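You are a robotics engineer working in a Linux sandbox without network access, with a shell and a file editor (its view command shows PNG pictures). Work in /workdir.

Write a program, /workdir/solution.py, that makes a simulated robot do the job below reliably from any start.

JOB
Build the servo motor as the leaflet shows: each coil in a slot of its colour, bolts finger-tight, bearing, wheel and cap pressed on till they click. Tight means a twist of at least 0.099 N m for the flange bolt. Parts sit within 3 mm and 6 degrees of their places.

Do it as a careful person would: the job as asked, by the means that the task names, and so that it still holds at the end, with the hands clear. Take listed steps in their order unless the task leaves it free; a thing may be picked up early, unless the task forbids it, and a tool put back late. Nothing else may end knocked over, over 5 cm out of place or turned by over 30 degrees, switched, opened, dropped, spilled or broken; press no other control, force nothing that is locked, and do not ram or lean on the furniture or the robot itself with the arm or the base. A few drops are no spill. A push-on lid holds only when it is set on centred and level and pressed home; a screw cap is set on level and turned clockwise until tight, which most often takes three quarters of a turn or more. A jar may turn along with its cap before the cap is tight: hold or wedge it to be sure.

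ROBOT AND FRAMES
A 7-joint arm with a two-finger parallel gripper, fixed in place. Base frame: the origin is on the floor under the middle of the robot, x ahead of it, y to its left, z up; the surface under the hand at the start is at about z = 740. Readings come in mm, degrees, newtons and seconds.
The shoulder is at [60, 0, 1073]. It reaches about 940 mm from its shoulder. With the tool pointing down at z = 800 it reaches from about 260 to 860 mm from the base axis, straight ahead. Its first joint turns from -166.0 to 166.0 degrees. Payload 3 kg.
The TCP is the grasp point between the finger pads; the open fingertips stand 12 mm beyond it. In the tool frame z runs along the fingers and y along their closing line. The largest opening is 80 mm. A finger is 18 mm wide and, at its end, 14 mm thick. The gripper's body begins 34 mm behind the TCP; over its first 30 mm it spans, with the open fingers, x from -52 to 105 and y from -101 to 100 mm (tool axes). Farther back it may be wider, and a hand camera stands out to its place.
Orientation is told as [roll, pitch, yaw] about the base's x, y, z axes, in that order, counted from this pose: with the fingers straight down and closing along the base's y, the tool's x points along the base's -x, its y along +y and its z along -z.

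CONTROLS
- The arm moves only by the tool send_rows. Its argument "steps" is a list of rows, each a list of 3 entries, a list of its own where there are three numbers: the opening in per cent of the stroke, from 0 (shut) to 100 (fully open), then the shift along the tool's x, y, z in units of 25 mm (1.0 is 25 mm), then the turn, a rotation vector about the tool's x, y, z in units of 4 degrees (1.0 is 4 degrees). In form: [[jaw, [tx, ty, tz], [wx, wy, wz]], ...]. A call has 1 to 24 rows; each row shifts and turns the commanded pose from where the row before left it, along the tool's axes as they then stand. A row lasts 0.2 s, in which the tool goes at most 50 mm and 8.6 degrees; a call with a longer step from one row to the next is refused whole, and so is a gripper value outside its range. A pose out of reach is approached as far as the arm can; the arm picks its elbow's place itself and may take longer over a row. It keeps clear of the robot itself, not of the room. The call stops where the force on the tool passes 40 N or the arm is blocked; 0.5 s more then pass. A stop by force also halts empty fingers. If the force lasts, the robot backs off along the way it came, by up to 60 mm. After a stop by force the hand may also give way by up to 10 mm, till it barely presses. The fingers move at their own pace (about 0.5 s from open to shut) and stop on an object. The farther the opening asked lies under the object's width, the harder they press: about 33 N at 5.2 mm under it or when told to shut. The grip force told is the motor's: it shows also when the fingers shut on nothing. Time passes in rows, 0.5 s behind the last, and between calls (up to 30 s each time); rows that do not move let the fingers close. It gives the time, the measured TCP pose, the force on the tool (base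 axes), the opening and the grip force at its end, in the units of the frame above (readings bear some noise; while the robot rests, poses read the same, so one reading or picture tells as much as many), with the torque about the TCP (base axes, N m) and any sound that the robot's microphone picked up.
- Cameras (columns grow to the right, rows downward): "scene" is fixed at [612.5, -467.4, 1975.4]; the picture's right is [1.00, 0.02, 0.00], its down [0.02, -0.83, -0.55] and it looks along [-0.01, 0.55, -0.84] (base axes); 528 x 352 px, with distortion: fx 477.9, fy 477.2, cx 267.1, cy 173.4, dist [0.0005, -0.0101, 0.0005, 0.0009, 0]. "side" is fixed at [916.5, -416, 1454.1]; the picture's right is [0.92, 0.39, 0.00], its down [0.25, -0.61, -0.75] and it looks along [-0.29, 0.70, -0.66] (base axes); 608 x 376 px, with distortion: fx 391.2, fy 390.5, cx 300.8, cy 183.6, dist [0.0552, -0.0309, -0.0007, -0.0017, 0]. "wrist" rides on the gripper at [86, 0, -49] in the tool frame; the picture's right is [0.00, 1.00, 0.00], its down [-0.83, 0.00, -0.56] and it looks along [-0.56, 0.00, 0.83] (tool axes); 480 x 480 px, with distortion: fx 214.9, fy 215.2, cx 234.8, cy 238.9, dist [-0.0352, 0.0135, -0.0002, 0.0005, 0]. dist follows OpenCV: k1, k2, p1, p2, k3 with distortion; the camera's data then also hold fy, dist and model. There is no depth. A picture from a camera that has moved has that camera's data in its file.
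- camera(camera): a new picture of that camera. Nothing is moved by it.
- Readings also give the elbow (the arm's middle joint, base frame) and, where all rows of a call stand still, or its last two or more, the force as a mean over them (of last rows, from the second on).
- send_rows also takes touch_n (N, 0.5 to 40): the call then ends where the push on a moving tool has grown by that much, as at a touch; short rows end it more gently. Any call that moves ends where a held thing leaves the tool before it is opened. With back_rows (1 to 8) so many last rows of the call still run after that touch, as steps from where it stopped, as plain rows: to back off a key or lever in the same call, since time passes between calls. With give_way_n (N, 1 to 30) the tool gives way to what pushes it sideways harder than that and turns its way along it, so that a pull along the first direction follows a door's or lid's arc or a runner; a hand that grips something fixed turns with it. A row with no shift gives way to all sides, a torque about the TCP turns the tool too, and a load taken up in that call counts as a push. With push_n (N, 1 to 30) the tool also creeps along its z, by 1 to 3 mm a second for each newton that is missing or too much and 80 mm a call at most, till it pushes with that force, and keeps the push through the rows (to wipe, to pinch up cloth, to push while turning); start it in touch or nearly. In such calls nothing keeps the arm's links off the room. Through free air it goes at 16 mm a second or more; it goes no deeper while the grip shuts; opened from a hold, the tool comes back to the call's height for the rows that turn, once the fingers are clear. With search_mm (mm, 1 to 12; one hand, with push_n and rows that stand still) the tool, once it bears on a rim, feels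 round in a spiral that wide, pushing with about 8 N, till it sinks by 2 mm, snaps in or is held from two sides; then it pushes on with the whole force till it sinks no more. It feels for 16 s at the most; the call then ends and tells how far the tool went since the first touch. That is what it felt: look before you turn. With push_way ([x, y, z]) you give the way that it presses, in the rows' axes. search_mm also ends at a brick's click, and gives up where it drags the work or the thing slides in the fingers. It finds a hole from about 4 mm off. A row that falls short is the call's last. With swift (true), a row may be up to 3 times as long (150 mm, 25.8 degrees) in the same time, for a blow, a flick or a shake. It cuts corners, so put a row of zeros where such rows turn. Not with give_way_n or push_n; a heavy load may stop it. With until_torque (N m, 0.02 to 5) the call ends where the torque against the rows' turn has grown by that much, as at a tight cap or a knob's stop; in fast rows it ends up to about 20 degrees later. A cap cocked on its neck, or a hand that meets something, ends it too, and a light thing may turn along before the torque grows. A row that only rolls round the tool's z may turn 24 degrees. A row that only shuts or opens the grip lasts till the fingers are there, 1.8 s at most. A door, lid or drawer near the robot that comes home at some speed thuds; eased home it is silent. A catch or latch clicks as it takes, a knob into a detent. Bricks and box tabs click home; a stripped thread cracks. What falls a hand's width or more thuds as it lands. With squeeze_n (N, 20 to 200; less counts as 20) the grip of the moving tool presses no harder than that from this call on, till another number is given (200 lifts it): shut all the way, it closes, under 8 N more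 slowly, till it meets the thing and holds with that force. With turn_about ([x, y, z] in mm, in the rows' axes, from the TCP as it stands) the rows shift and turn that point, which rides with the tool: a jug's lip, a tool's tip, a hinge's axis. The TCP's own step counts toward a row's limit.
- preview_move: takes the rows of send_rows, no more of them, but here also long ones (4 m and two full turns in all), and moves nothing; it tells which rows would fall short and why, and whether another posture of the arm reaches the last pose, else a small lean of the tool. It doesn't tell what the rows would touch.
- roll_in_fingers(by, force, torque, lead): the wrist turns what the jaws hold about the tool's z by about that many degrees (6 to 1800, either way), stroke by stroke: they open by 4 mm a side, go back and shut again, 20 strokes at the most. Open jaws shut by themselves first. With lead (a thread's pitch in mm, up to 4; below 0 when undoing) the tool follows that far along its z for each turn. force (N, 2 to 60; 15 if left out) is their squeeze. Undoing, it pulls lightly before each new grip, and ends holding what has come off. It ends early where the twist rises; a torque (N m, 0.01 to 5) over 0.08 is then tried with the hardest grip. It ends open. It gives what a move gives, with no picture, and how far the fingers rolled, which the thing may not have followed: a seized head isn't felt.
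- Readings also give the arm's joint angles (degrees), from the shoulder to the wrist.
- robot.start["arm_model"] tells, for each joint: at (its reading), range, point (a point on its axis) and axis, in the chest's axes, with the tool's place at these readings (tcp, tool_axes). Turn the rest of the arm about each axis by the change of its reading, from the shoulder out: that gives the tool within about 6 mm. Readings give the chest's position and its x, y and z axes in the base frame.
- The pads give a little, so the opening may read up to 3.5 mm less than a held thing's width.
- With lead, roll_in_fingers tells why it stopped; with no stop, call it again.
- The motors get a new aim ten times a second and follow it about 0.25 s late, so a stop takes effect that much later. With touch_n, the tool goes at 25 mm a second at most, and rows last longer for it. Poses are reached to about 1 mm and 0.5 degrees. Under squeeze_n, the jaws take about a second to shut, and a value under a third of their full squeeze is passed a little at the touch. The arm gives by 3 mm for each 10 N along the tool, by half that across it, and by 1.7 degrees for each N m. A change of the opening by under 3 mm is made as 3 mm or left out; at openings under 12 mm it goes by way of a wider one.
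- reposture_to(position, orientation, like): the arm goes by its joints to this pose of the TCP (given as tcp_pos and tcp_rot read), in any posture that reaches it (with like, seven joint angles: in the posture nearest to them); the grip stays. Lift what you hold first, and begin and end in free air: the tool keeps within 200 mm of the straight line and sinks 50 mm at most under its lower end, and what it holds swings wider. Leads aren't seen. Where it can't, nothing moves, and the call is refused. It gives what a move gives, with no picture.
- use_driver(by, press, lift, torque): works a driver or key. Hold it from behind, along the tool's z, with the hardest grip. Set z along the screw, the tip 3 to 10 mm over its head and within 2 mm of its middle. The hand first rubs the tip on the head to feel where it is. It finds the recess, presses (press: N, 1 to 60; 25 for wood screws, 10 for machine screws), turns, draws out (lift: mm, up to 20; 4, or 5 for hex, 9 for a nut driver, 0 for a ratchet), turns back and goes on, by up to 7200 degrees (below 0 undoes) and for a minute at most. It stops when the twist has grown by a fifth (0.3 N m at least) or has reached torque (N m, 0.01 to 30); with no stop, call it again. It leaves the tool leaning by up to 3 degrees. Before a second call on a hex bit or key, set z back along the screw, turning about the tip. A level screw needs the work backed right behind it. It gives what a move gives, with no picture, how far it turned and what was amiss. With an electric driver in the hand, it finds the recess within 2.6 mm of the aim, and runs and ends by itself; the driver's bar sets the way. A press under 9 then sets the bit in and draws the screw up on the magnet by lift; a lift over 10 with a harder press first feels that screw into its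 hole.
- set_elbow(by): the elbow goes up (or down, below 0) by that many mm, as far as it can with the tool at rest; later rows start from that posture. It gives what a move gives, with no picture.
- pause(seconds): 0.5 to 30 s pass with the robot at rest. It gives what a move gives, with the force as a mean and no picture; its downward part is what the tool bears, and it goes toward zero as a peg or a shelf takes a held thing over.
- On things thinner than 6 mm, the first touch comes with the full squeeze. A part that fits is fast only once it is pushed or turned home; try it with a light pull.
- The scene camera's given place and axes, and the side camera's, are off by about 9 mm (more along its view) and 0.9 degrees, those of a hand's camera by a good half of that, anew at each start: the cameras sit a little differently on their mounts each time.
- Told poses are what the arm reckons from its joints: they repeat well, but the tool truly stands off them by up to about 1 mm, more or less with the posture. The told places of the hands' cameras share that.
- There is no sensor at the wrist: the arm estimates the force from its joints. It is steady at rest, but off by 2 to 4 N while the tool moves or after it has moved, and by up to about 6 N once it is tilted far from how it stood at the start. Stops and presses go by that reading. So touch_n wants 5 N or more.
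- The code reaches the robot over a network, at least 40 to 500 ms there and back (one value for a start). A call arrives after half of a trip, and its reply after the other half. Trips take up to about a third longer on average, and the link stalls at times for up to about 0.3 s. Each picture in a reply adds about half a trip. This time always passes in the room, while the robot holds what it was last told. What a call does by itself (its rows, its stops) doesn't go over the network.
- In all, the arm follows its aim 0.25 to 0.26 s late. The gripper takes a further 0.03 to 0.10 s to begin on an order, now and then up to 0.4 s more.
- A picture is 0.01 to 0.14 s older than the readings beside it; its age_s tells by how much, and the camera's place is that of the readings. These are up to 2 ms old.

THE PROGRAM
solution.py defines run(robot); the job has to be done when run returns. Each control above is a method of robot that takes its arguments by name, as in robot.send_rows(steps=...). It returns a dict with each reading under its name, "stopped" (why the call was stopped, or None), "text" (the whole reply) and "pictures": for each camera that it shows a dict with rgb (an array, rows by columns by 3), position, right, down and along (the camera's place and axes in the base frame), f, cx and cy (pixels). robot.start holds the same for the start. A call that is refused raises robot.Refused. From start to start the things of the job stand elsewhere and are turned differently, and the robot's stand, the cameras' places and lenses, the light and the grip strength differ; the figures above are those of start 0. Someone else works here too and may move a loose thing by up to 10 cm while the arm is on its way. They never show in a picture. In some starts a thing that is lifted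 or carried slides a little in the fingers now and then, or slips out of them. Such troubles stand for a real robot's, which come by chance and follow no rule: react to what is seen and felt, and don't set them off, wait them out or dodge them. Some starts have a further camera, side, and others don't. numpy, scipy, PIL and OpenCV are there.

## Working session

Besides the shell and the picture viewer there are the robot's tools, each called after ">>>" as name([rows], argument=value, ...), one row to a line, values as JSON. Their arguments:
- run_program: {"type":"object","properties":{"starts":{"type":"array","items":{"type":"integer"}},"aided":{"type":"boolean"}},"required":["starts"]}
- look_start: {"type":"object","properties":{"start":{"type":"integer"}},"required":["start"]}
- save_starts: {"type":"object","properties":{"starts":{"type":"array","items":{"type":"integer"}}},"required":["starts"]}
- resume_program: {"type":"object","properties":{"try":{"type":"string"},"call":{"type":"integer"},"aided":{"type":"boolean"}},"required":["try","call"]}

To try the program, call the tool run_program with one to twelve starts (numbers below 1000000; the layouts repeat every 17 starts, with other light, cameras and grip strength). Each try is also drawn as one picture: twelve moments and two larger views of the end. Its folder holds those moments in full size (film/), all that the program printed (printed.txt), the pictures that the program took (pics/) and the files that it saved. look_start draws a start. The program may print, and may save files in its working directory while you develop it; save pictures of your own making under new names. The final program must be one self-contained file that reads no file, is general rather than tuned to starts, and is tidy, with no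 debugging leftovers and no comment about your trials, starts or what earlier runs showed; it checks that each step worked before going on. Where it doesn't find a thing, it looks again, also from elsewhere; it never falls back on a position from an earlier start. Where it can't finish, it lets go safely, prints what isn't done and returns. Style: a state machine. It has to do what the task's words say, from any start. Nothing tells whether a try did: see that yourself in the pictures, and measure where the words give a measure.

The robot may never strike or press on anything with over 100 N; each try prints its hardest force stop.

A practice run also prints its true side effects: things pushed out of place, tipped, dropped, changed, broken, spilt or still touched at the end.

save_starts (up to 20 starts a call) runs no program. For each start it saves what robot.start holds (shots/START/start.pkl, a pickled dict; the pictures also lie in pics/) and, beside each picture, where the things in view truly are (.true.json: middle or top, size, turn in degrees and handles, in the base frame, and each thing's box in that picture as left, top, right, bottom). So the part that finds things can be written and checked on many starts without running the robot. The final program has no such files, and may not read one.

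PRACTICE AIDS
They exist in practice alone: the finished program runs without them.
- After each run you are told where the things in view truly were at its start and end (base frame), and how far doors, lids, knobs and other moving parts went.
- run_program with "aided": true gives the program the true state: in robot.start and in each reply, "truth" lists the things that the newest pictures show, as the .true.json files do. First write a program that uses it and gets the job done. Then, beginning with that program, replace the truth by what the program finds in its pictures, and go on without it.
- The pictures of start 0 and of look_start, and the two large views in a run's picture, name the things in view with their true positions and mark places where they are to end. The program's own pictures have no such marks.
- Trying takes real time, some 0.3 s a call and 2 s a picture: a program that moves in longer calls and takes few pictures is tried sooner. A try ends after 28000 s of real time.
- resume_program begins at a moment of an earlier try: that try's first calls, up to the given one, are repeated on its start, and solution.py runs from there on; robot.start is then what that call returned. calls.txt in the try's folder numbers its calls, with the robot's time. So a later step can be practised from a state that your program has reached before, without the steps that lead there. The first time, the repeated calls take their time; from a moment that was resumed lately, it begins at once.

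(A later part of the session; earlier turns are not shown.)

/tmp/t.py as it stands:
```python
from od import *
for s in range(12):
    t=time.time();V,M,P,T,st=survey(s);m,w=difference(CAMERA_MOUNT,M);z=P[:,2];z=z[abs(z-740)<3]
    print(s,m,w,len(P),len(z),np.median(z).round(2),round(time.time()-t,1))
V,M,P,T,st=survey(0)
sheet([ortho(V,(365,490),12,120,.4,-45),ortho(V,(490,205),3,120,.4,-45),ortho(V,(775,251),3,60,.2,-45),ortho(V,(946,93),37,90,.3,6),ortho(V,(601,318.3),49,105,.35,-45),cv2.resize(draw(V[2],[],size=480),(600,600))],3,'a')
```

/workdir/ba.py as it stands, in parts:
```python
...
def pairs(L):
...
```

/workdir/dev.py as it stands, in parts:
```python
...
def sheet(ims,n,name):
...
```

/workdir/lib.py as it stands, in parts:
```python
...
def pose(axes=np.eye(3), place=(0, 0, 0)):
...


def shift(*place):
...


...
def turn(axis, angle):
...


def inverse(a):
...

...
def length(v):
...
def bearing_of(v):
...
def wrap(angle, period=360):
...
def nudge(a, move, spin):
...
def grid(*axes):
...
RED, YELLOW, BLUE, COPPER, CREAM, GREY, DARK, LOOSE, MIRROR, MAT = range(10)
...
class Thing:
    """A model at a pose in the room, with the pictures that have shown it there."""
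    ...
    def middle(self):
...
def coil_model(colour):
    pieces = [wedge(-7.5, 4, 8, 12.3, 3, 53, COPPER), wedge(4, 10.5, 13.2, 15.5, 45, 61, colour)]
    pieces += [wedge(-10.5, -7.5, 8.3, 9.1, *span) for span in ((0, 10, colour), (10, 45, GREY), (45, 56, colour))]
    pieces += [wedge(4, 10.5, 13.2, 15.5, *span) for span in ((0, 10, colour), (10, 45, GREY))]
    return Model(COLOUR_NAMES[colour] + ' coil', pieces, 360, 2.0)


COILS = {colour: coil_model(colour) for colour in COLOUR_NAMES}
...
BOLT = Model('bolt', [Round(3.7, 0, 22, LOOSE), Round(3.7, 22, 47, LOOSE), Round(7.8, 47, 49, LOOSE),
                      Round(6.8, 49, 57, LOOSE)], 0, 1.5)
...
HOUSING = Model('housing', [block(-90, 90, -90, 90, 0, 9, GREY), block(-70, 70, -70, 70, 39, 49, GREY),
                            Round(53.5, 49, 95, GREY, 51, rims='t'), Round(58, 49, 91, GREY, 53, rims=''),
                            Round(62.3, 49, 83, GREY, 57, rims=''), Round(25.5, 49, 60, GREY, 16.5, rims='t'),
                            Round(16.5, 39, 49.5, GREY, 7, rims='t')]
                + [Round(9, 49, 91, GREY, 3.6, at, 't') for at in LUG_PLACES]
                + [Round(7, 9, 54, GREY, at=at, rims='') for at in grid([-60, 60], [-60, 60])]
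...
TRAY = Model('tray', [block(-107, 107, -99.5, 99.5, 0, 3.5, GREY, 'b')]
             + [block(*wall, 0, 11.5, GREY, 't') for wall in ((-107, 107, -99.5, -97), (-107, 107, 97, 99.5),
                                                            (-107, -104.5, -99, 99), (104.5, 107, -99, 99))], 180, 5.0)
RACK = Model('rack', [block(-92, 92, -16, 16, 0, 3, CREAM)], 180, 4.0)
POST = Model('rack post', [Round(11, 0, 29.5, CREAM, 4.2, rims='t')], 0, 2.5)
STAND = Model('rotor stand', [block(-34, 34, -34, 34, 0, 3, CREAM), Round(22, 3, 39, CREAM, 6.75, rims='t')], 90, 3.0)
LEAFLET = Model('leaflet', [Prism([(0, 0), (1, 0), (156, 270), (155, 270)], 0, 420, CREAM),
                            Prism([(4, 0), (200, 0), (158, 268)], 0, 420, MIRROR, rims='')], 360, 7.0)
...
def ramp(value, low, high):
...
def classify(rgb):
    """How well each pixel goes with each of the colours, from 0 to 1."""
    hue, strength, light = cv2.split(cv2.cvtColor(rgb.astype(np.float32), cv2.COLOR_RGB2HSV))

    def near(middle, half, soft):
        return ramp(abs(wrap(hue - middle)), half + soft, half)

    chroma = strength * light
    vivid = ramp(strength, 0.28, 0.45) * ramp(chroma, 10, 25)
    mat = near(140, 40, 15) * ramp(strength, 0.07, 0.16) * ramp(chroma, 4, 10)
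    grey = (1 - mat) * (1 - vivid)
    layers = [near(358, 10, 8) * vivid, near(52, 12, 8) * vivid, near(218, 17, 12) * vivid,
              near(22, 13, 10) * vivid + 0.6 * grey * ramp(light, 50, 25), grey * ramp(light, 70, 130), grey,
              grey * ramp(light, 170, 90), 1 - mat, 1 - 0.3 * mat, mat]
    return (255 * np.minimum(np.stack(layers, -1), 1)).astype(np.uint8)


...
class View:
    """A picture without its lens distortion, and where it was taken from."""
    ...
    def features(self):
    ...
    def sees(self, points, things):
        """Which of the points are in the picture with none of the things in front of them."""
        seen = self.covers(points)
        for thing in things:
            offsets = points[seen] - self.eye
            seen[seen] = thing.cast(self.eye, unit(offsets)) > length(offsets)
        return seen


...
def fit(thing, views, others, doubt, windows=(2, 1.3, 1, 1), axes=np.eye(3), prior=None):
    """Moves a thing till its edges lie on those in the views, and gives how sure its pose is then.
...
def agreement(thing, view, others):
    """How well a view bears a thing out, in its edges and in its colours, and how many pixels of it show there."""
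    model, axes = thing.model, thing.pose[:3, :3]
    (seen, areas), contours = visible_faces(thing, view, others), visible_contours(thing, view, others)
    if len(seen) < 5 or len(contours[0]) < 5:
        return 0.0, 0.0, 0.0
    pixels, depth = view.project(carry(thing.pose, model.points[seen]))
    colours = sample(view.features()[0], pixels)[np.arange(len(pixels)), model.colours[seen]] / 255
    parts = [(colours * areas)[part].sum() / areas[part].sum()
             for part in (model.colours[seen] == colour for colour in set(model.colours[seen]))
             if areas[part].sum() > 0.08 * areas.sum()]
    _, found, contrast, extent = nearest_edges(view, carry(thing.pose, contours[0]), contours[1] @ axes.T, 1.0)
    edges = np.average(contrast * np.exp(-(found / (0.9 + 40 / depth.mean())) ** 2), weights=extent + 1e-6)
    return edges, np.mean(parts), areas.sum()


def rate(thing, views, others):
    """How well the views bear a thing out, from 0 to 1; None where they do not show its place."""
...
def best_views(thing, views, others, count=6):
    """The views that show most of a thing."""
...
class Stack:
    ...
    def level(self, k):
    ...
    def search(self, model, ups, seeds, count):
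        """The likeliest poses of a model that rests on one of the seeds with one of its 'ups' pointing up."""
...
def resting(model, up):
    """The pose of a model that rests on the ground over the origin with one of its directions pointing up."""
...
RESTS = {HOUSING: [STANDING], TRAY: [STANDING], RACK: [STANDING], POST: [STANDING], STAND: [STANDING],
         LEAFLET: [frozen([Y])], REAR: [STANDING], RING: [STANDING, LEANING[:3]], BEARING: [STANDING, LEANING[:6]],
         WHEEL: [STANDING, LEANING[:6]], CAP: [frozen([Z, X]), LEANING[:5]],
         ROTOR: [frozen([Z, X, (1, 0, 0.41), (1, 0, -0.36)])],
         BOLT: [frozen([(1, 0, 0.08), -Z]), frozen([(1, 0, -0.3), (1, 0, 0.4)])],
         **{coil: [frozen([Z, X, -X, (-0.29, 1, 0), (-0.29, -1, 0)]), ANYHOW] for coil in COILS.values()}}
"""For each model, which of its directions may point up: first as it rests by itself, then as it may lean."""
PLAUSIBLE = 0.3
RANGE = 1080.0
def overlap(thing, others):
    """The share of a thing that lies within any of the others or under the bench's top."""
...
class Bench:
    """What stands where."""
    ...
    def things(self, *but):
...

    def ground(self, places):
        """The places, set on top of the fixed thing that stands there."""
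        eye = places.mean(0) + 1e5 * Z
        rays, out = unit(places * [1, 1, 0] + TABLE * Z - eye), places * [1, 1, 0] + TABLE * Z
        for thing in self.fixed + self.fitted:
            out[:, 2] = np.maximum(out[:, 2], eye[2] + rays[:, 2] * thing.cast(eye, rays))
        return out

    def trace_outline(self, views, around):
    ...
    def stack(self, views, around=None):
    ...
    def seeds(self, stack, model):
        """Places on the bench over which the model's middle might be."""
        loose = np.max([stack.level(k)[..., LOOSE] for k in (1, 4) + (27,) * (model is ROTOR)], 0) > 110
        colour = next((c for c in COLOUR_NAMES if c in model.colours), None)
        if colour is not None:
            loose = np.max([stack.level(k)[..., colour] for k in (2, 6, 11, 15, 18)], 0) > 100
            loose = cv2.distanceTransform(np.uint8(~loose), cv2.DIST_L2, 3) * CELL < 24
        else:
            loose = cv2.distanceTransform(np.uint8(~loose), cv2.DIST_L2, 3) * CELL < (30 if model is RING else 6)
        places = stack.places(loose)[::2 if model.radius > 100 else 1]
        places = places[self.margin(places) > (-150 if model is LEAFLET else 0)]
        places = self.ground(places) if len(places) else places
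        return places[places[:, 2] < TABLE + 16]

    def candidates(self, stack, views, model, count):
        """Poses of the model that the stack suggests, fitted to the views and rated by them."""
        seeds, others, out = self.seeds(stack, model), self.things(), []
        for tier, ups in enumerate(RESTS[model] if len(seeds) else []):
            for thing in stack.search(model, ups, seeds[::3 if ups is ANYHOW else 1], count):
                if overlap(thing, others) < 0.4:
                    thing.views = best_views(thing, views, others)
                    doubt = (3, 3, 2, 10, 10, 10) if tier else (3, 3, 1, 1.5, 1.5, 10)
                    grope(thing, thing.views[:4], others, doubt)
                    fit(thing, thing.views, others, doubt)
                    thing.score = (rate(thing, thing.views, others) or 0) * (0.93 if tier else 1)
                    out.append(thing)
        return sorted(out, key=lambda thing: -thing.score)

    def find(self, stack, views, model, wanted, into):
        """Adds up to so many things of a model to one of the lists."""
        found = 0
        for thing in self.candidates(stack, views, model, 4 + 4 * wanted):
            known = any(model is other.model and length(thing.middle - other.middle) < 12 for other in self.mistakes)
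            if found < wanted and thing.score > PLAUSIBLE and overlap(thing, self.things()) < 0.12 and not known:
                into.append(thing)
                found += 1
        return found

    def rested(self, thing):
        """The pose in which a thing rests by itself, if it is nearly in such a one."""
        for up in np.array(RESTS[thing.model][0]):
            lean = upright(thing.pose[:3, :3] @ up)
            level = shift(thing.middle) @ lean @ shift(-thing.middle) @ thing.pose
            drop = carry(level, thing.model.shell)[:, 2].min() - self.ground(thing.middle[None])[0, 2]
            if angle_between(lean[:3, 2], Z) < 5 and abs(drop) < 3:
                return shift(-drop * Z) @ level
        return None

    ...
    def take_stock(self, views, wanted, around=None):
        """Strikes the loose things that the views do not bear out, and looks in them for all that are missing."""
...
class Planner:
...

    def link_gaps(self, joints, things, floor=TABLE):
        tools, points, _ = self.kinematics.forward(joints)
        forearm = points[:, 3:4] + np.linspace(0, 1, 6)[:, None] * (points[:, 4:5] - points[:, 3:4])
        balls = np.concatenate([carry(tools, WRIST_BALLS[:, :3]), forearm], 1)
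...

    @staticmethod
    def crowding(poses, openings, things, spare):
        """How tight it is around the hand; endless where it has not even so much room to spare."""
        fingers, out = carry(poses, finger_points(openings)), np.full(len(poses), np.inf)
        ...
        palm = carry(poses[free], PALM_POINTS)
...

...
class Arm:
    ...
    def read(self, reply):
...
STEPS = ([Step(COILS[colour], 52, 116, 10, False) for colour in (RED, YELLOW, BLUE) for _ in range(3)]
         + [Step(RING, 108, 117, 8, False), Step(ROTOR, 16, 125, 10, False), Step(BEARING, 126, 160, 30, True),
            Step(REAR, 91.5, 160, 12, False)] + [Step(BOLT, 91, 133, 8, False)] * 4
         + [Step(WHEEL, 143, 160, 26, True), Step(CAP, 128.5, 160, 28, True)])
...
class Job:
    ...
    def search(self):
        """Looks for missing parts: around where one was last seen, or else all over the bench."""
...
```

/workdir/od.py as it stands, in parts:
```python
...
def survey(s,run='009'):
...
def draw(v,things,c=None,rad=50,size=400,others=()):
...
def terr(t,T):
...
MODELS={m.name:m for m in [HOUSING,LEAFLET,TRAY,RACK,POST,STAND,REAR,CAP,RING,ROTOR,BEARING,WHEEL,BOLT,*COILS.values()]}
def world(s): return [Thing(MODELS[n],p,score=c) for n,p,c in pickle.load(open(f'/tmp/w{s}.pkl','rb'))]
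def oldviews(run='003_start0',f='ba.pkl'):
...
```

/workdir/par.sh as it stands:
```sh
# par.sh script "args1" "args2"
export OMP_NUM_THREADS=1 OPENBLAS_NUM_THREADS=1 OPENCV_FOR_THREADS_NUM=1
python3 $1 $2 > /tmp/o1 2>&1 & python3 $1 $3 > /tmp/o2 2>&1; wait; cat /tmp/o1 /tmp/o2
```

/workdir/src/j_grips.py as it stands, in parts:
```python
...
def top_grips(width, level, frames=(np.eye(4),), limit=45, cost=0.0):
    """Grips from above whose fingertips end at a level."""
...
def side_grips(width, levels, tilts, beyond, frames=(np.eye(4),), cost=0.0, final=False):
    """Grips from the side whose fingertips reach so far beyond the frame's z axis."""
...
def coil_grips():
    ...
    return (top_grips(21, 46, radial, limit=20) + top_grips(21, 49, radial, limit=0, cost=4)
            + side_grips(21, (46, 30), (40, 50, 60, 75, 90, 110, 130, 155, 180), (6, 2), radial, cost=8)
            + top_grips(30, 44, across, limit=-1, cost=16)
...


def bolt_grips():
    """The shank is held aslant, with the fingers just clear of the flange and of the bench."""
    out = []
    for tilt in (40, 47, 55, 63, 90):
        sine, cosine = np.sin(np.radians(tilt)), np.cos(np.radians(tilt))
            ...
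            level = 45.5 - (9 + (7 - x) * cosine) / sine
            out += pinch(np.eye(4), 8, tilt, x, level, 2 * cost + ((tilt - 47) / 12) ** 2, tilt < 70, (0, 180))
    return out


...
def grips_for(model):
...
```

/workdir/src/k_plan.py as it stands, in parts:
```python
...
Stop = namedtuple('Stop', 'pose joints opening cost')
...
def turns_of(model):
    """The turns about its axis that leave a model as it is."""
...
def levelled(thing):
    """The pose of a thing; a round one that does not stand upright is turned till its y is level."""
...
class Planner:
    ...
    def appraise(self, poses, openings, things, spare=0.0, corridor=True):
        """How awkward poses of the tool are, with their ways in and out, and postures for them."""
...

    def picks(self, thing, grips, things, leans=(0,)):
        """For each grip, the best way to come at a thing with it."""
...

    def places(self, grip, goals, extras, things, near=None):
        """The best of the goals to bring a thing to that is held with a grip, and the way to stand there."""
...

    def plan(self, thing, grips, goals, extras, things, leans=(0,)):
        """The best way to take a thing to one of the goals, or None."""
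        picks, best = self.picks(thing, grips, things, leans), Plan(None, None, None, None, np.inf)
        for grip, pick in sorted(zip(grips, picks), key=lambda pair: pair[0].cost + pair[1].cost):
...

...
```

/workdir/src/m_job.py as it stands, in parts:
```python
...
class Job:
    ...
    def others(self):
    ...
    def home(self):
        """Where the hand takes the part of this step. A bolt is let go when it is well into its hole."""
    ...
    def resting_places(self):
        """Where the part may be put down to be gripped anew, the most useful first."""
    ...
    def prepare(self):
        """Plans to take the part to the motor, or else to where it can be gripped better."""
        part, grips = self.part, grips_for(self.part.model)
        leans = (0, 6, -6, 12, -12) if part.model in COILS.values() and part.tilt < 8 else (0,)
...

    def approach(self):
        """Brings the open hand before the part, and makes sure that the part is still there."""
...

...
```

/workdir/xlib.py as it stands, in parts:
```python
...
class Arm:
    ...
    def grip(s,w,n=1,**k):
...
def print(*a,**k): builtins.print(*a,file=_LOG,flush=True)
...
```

View /workdir/v/a.png

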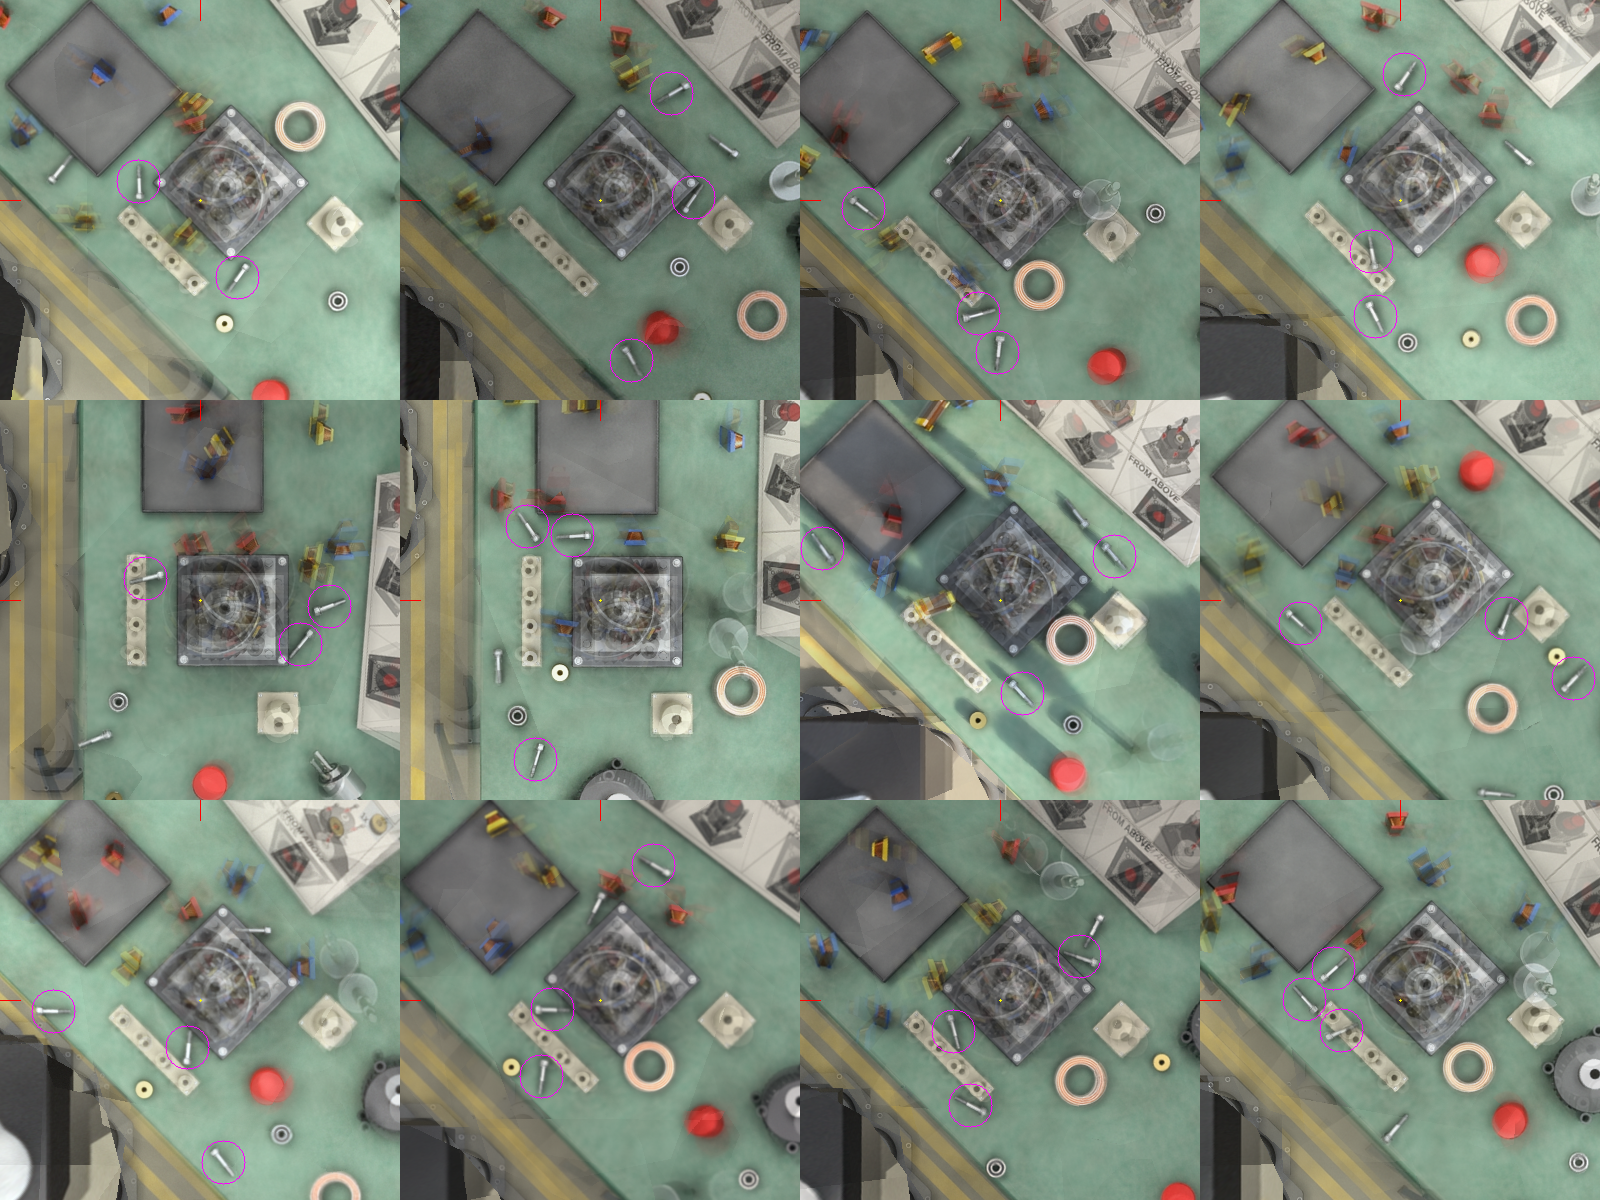

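```bash
cd /workdir && sed -i 's/(6, 2), radial, cost=8)/(6, 2, 0, -2), radial, cost=8)/' src/j_grips.py && python3 - <<'E'
p='/workdir/src/j_grips.py';s=open(p).read()
s=s.replace('''    """The shank is held aslant, with the fingers just clear of the flange and of the bench."""
    out = []
    for tilt in (40, 47, 55, 63, 90):''','''    """Best is the shank held aslant, with the fingers just clear of the flange and of the bench."""
    lying = inverse(resting(BOLT, (1, 0, 0.08))) @ turn(Z, np.array([90, -90]))
    out = (side_grips(8, (34, 24), (75, 90, 110, 130), (4, 2.5, 1), cost=7)
           + side_grips(15, (55,), (45, 65, 90, 115), (5, 3), cost=14)
           + top_grips(57, 1.3, lying, limit=-1, cost=9) + top_grips(57, 4, lying, limit=-1, cost=15))
    for tilt in (40, 47, 55, 63):''')
s=s.replace("** 2, tilt < 70, (0, 180))","** 2, True, (0, 180))")
s+='''

def skews_for(model, final):
    """By how much the hand may lean across its pads and twist about the upright, for them to set the thing straight."""
    if model in COILS.values():
        return grid((0, 6, -6, 12, -12), (0,) if final else (0, 15, -15))
    if model is BOLT:
        return grid((0,), (0, 15, -15) + (() if final else (30, -30, 45, -45)))
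    return np.zeros((1, 2))
'''
open(p,'w').write(s)
p='/workdir/src/k_plan.py';s=open(p).read()
a=s.index("    def picks(");b=s.index("    def places(")
s=s[:a]+'''    def picks(self, thing, grips, things, skews):
        """For each grip, the best way to come at a thing with it."""
        turns = turns_of(thing.model)[:1 if thing.model.period == 0 and 8 < thing.tilt < 172 else None]
        tools = levelled(thing) @ turns[:, None] @ np.array([grip.pose for grip in grips])
        tools = nudge(tools @ turn(X, skews[:, 0])[:, None, None], 0, skews[:, None, None, 1:] * Z)
        tools, skew = tools.reshape(-1, len(grips), 4, 4), np.repeat(abs(skews).sum(1), len(turns))[:, None]
        widths = [grip.width for grip in grips] / np.cos(np.radians(skew)) + 18 * np.tan(np.radians(skew))
        best = [Stop(None, None, 0, np.inf)] * len(grips)
        for extra, play in ((0, 16), (1.5, 10), (4, 6)):
            extras = np.where(widths + play < 83, extra + 0.4 * skew, np.inf)
            tried, joints = extras < [stop.cost for stop in best], np.zeros((*widths.shape, 7))
            cost = np.where(tried, extras, np.inf)
            more, joints[tried] = self.appraise(tools[tried], (widths + play)[tried], things)
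            cost[tried] += more
            for j, i in enumerate(cost.argmin(0)):
                if cost[i, j] < best[j].cost:
                    best[j] = Stop(tools[i, j], joints[i, j], widths[i, j] + play, cost[i, j])
        return best

'''+s[b:]
s=s.replace("def plan(self, thing, grips, goals, extras, things, leans=(0,)):","def plan(self, thing, goals, extras, things, final):")
s=s.replace("        picks, best = self.picks(thing, grips, things, leans), Plan","        grips = [grip for grip in grips_for(thing.model) if grip.final or not final]\n        picks, best = self.picks(thing, grips, things, skews_for(thing.model, final)), Plan")
open(p,'w').write(s)
p='/workdir/src/m_job.py';s=open(p).read()
a=s.index("        part, grips = self.part, grips_for");b=s.index("    def approach(")
s=s[:a]+'''        for self.target in [self.home()] * (self.part.model is self.steps[0].model) + list(self.resting_places()):
            self.plan = self.planner.plan(self.part, *self.target[:2], self.others(), self.target.home)
            if self.plan:
                return self.approach
        self.failures[self.part] += 1
        return self.choose

'''+s[b:]
open(p,'w').write(s)
E
sh build.sh; (sh par.sh t.py "1 3 5" "7 9 10") | cut -c1-400
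```

```text
1 9 0.54 13.6 [  65. -328.  139.]
  rear 0.46|n0.02 (4s)  cap 0.50|n0.04 (3s)  busb 0.61|n0.19 (2s)  roto 0.57|n0.10 (3s)  red  0.40|0.37|0.37|n0.13 (6s)  yell 0.49|0.48|0.47|n0.08 (5s)  blue 0.52|0.36|0.36|n0.17 (5s)  bear 0.70|n0.27 (5s)  whee 0.67 (1s)  bolt 0.38|0.37 112.8|0.34|0.33 100.3|n0.33 (5s)690
3 9 0.52 16.6 [ 476. -204.  130.]
  rear 0.53|n0.14 (5s)  cap 0.52|n0.07 (3s)  busb 0.75|n0.30 (3s)  roto 0.58|n0.23 (3s)  red  0.40|0.39|0.35|n0.13 (6s)  yell 0.55|0.55|0.44|n0.22 (5s)  blue 0.45|0.41|0.37 (5s)  bear 0.51|n0.25 (8s)  whee 0.75|n0.29 (2s)  bolt 0.43 201.6|0.40|0.39 2.8|0.36 185.2|n0.36 (7s)924
5 9 0.53 16.6 [-317. -170.  140.]
  rear 0.64|n0.07 (4s)  cap 0.65|n0.03 (3s)  busb 0.71|n0.26 (1s)  roto 0.58|n0.22 (3s)  red  0.50|0.50|0.49|n0.28 (5s)  yell 0.59|0.50|0.43|n0.11 (5s)  blue 0.52|0.47|0.34|n0.21 (5s)  bear 0.60|n0.24 (5s)  whee 0.77|n0.23 (2s)  bolt 0.41 426.8|0.39|0.35|0.34 167.1|n0.34 (5s)924
7 9 0.49 13.6 [327.  20. 139.]
  rear 0.57|n0.03 (4s)  cap 0.56|n0.03 (3s)  busb 0.66|n0.13 (2s)  roto 0.53|n0.14 (3s)  red  0.55|0.49|0.46|n0.16 (5s)  yell 0.57|0.48|0.44|n0.14 (6s)  blue 0.34|0.32|0.30|n0.09 (5s)  bear 0.53|n0.28 (5s)  whee 0.80 (1s)  bolt 0.39 374.4|0.34 209.8|0.31|0.30 229.0|n0.30 (5s)661
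9 9 0.45 19.2 [  39. -348.  139.]
  rear 0.50|n0.08 (5s)  cap 0.50|n0.04 (4s)  busb 0.73|n0.06 (3s)  roto 0.58|n0.10 (3s)  red  0.40|0.38|0.37|n0.07 (5s)  yell 0.55|0.51|0.42|n0.06 (6s)  blue 0.41|0.27|0.21 3.7 y0 t179/0|n0.03 (7s)  bear 0.44|n0.23 (8s)  whee 0.72 (2s)  bolt 0.43|0.41 120.6|0.36|0.29|n0.23 (7s)814
10 9 0.53 17.3 [ 125. -329.  131.]
  rear 0.58|n0.06 (4s)  cap 0.65|n0.04 (3s)  busb 0.76|n0.13 (2s)  roto 0.51|n0.20 (2s)  red  0.52|0.46|0.40|n0.02 (4s)  yell 0.65|0.47|0.45|n0.11 (5s)  blue 0.42|0.39|0.05 41.1 y-37 t89/0|n0.03 (4s)  bear 0.71|n0.28 (5s)  whee 0.77 (1s)  bolt 0.41 46.6|0.38 315.5|0.37|0.34 124.3|n0.33 (5s)889
```

```bash
cd /workdir && cat > a.py <<'E'
from od import *
ims=[]
for s in (9,10,4,7):
    V,M,P,T,st=survey(s);W=world(s);B=Bench();B.fixed=[t for t in W if t.model in (HOUSING,LEAFLET,TRAY,RACK,POST,STAND)]
    out=[]
    for x in T:
        if x['name']=='blue coil':
            m=COILS[BLUE];t=Thing(m,shift(np.array(x['centre'],float))@turn(Z,x['yaw'])@shift(-m.middle));o=[w for w in W if length(w.middle-t.middle)>15 and w.score>.25]
            v=best_views(t,V,o);fit(t,v,o,(2,2,1,1,1,3));out.append((rate(t,v,o),t,v,o))
    r,t,v,o=min(out,key=lambda a:a[0]);print(s,[round(a[0],2) for a in out],[np.round(agreement(t,w,o)[:2],2).tolist() for w in v])
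    for w in v[:3]:
        ims.append(draw(w,[],t.middle,45,250));
        c=View.__new__(View);c.__dict__=dict(w.__dict__);c.rgb=w.features()[0][...,[COPPER,GREY,BLUE]];ims.append(draw(c,[],t.middle,45,250))
sheet(ims,6,'a')
E
python3 a.py
```

```text
9 [np.float64(0.27), np.float64(0.41), np.float64(0.31)] [[0.54, 0.68], [0.5, 0.56], [0.48, 0.57], [0.44, 0.52], [0.52, 0.39]]
10 [np.float64(0.42), np.float64(0.39), np.float64(0.5)] [[0.69, 0.64], [0.61, 0.53], [0.72, 0.46], [0.71, 0.58], [0.6, 0.58], [0.62, 0.74]]
4 [np.float64(0.42), np.float64(0.45), np.float64(0.56)] [[0.66, 0.63], [0.61, 0.56], [0.66, 0.57], [0.69, 0.63], [0.62, 0.76], [0.72, 0.69]]
7 [np.float64(0.3), np.float64(0.3), np.float64(0.33)] [[0.62, 0.52], [0.65, 0.46], [0.7, 0.35], [0.54, 0.5], [0.47, 0.49], [0.62, 0.66]]
```

View /workdir/v/a.png

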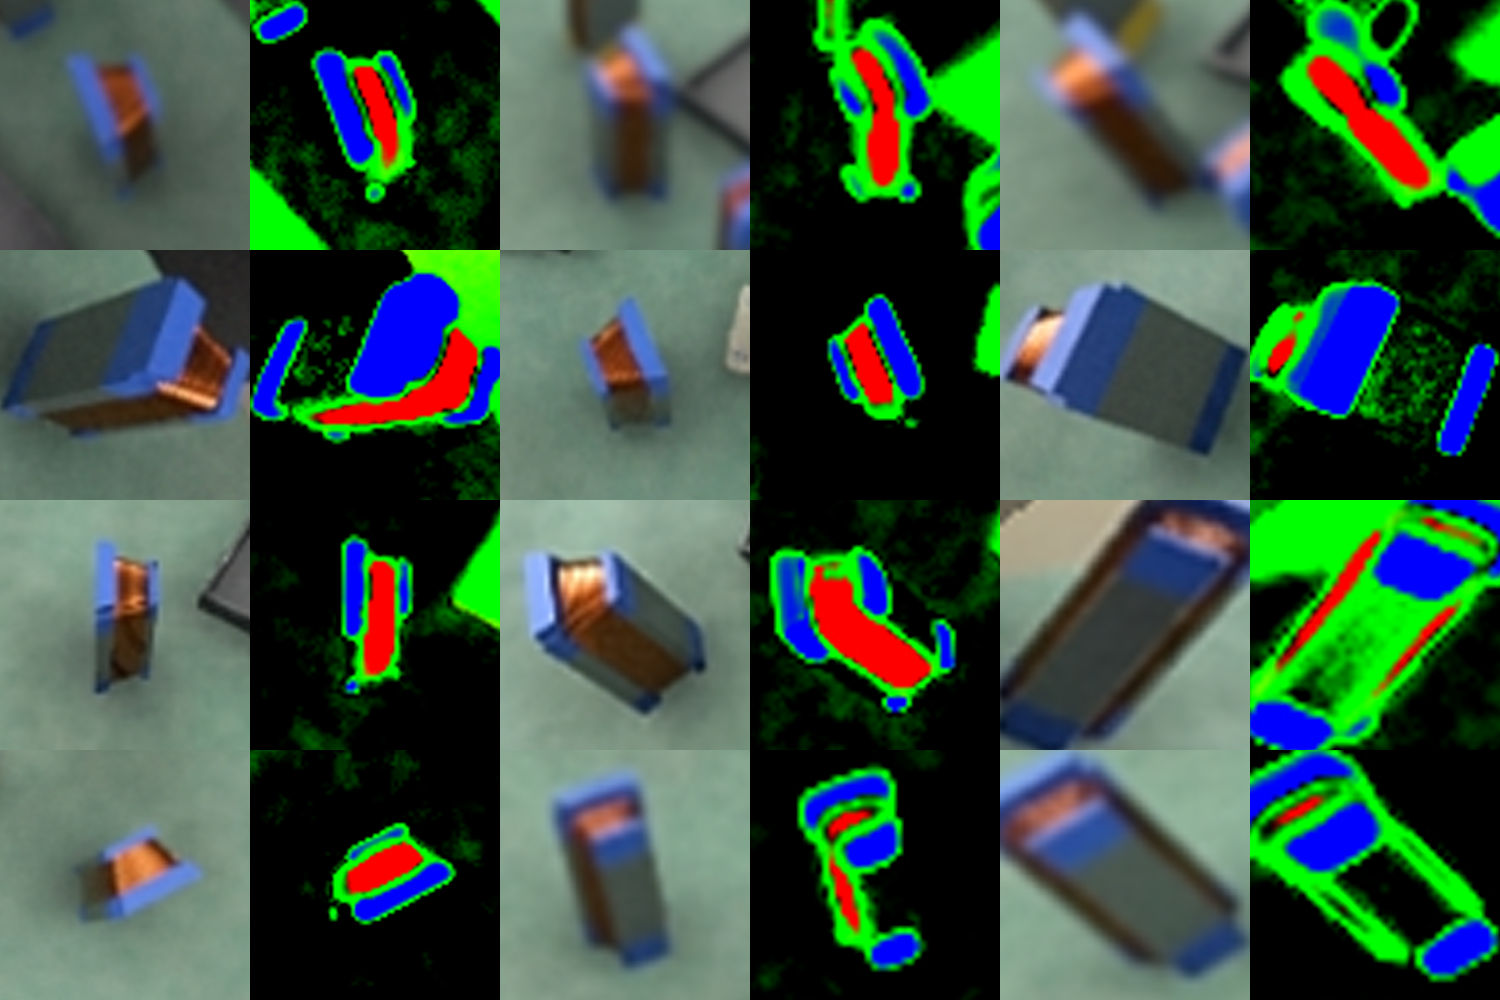

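```bash
cd /workdir && python3 - <<'E'
def sub(f,*pairs):
    p='/workdir/src/'+f;s=open(p).read()
    for a,b in zip(pairs[::2],pairs[1::2]):
        assert a in s,(f,a);s=s.replace(a,b)
    open(p,'w').write(s)
open('/workdir/ed.py','w').write('''def sub(f,*pairs):
    p='/workdir/src/'+f;s=open(p).read()
    for a,b in zip(pairs[::2],pairs[1::2]):
        assert a in s,(f,a);s=s.replace(a,b)
    open(p,'w').write(s)
def between(f,a,b,new):
    p='/workdir/src/'+f;s=open(p).read();i=s.index(a);j=s.index(b,i+1) if b else len(s)
    open(p,'w').write(s[:i]+new+s[j:])
''')
sub('d_models.py','(10, 45, GREY)','(10, 45, MIRROR)')
sub('e_view.py','1 - 0.3 * mat, mat]','1 - 0.3 * mat - 0.5 * vivid * (1 - mat), mat]','vivid = ramp(strength, 0.28, 0.45) * ramp(chroma, 10, 25)','vivid = ramp(strength, 0.25, 0.4) * ramp(chroma, 10, 25)')
sub('g_fit.py','return edges, np.mean(parts), areas.sum()','return edges, np.exp(np.log(np.add(parts, 0.05) / 1.05).mean()), areas.sum()')
sub('i_world.py','''    def ground(self, places):
        """The places, set on top of the fixed thing that stands there."""''','''    @staticmethod
    def ground(places, things):
        """The places, set on top of whichever of the things stands there."""''',
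'for thing in self.fixed + self.fitted:\n            out','for thing in things:\n            out',
'self.ground(places) if len','self.ground(places, self.things()) if len',
'self.ground(thing.middle[None])','self.ground(thing.middle[None], self.fixed)',
'''                    thing.score = (rate(thing, thing.views, others) or 0) * (0.93 if tier else 1)
''','''                    thing.score = (rate(thing, thing.views, others) or 0) * (0.93 if tier else 1)
                    if model is BOLT and thing.score > PLAUSIBLE:
                        thing.score -= 0.7 * max(rate(Thing(model, thing.pose @ shift(along * Z)), thing.views, others) or 0
                                                 for along in (-60, 60))
''')
from ed import between
between('i_world.py','    def find(','    def rested(','''    def find(self, stack, views, model, wanted, into):
        """Adds up to so many things of a model to one of the lists."""
        found = 0
        for thing in self.candidates(stack, views, model, 8 + 3 * wanted):
            known = any(model is other.model and length(thing.middle - other.middle) < 12 for other in self.mistakes)
            if found < wanted and thing.score > PLAUSIBLE and overlap(thing, self.things()) < 0.12 and not known:
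                into.append(thing)
                found += 1
        if 0 < found < wanted:
            self.find(stack, views, model, wanted - found, into)

''')
sub('i_world.py','PLAUSIBLE = 0.3','PLAUSIBLE = 0.25')
E
cat > t.py <<'E'
from od import *
import lib,resource
for s in map(int,sys.argv[1:]):
    V,M,P,T,st=survey(s);t=time.time();B=Bench()
    B.trace_outline(V,np.array([60,0,0]))
    S=B.stack(V)
    for m,n in ((HOUSING,1),(LEAFLET,1),(TRAY,1),(RACK,1),(STAND,1),(POST,4)): B.find(S,V,m,n,B.fixed)
    B.take_stock(V,Counter(x.model for x in STEPS));o='';last=None
    for c in B.loose:
        e,x=terr(c,T);m=c.model
        o+=(f'  {m.name[:4]} ' if m is not last else '|')+f'{c.score:.2f}'[1:]+(f' {c.middle.round()}' if x and length(e)>3 else '')+(f' y{wrap(bearing_of(c.pose[:3,0])-x["yaw"]):.0f} t{c.tilt:.0f}/{x["tilt"]:.0f}' if 'coil' in m.name and x and (abs(wrap(bearing_of(c.pose[:3,0])-x["yaw"]))>4 or abs(c.tilt-x['tilt'])>3) else '');last=m
    print(s,len(B.fixed),len(B.loose),f'{time.time()-t:.0f}s',o)
    pickle.dump([(t.model.name,t.pose,t.score) for t in B.things()],open(f'/tmp/w{s}.pkl','wb'))
E
sh build.sh; sh par.sh t.py "0 1 2 3 4 5" "6 7 8 9 10 11"
```

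```text
0 9 18 73s   rear .54  cap .58  busb .74  roto .63  red  .52|.50|.50  yell .61|.58|.33 [544. 439. 767.] y-1 t178/21  blue .54|.53  bear .48  whee .82  bolt .36|.34|.30 [1101. -105.  748.]|.30
1 9 19 63s   rear .46  cap .51  busb .61  roto .57  red  .47|.45|.44  yell .58|.58|.55  blue .54|.49|.46  bear .70  whee .67  bolt .38|.33 [698. 451. 744.]|.32|.31
2 9 19 74s   rear .61  cap .59  busb .76  roto .55  red  .60|.54|.48  yell .62|.60|.59  blue .60|.53|.50  bear .67  whee .76  bolt .40 [379. 461. 746.]|.39|.39|.37
3 9 19 81s   rear .54  cap .55  busb .75  roto .58  red  .52|.47|.47  yell .59|.57|.57  blue .50|.49|.46  bear .50  whee .76  bolt .40|.36|.35|.33 [555. 504. 745.]
4 9 18 90s   rear .61  cap .63  busb .76  roto .41  red  .61|.60|.56  yell .61|.60|.59  blue .56|.50  bear .65  whee .70  bolt .44|.37|.32 [ 423. -364.  747.]|.31
5 9 19 77s   rear .65  cap .65  busb .71  roto .58  red  .60|.57|.56  yell .63|.63|.56  blue .60|.54|.51  bear .59  whee .77  bolt .39|.35|.35 [ 435. -290.  744.]|.29 [ 696. -849.  747.]
6 9 19 82s   rear .55  cap .55  busb .78  roto .52  red  .62|.55|.53  yell .49|.49|.38  blue .56|.53|.47  bear .57  whee .71  bolt .34|.33|.30 [422. 570. 744.]|.30
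7 9 19 60s   rear .57  cap .57  busb .66  roto .53  red  .58|.58|.50  yell .60|.56|.55  blue .45|.44|.40  bear .50  whee .80  bolt .32|.30 [559.  97. 745.]|.29|.28
8 9 19 78s   rear .51  cap .55  busb .59  roto .55  red  .52|.50|.46  yell .52|.50|.41  blue .49|.45|.44  bear .35  whee .78  bolt .32|.32|.31|.26 [509. 403. 752.]
9 9 19 73s   rear .50  cap .50  busb .73  roto .58  red  .44|.42|.42  yell .58|.54|.49  blue .31|.27 y-2 t179/0|.25 [117. 531. 768.] y0 t179/0  bear .42  whee .74  bolt .39 [415. 575. 747.]|.36|.30|.30
10 9 18 85s   rear .58  cap .65  busb .76  roto .51  red  .56|.50|.48  yell .67|.59|.55  blue .53|.53  bear .71  whee .77  bolt .38 [584. 482. 747.]|.34|.33|.26
11 9 19 74s   rear .61  cap .54  busb .75  roto .53  red  .60|.50|.50  yell .51|.51|.50  blue .58|.56|.53  bear .53  whee .75  bolt .44|.39 [760. 489. 762.]|.37|.35 [472. 142. 747.]
```

```bash
cd /workdir && cat > a.py <<'E'
from od import *
ims=[]
for s in (10,4,0,9):
    V,M,P,T,st=survey(s);W=world(s);B=Bench();B.fixed=[t for t in W if t.model in (HOUSING,LEAFLET,TRAY,RACK,POST,STAND)];B.trace_outline(V,np.array([60,0,0]))
    m=COILS[BLUE]
    x=max([x for x in T if x['name']=='blue coil'],key=lambda x:min(length(w.middle-x['centre'])+w.tilt for w in W))
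    c=np.array(x['centre'],float);S=B.stack(V,c);sd=B.seeds(S,m);print(s,c,len(sd),length((sd-c)[:,:2]).min() if len(sd) else None)
    if len(sd):
      for t in S.search(m,RESTS[m][0],sd[length((sd-c)[:,:2])<30],4): print('   ',t.middle-c,round(t.tilt),wrap(bearing_of(t.pose[:3,0])-x['yaw']).round())
    for k in (3,11,18,20):
        L=S.level(k)[80:140,80:140];ims.append(cv2.resize(np.ascontiguousarray(L[...,[BLUE,MAT,COPPER]]),(200,200)));ims.append(cv2.resize(np.dstack([L[...,MAT+1:].max(2)]*3),(200,200)))
sheet(ims,8,'a')
E
python3 a.py
```

```text
10 [262. 559. 774.] 5501 0.0
    [ 0.   -2.    0.21] 0 -2.0
    [  2.     4.   -19.79] 90 -17.0
    [ -4.    4.  -19.8] 90 178.0
    [ -8.     0.   -19.81] 90 -139.0
4 [610.  79. 774.] 4779 0.0
    [0.   0.   0.17] 0 -8.0
    [  6.    12.   -19.78] 90 78.0
    [  6.    12.   -19.78] 90 -109.0
    [  0.     4.   -19.82] 90 42.0
0 [392. 505. 774.] 6734 0.0
    [ 0.    2.   -1.42] 0 -4.0
    [ 22.    20.   -21.31] 90 -4.0
    [ 20.    22.   -21.31] 90 -177.0
    [  6.     8.   -21.39] 90 3.0
9 [261. 513. 774.] 5296 0.0
    [ -2.   -14.   -21.21] 90 82.0
    [ -4.   -18.   -21.23] 90 -113.0
    [ 10.    -8.   -21.18] 90 175.0
    [  8.   -14.   -21.21] 90 139.0
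```

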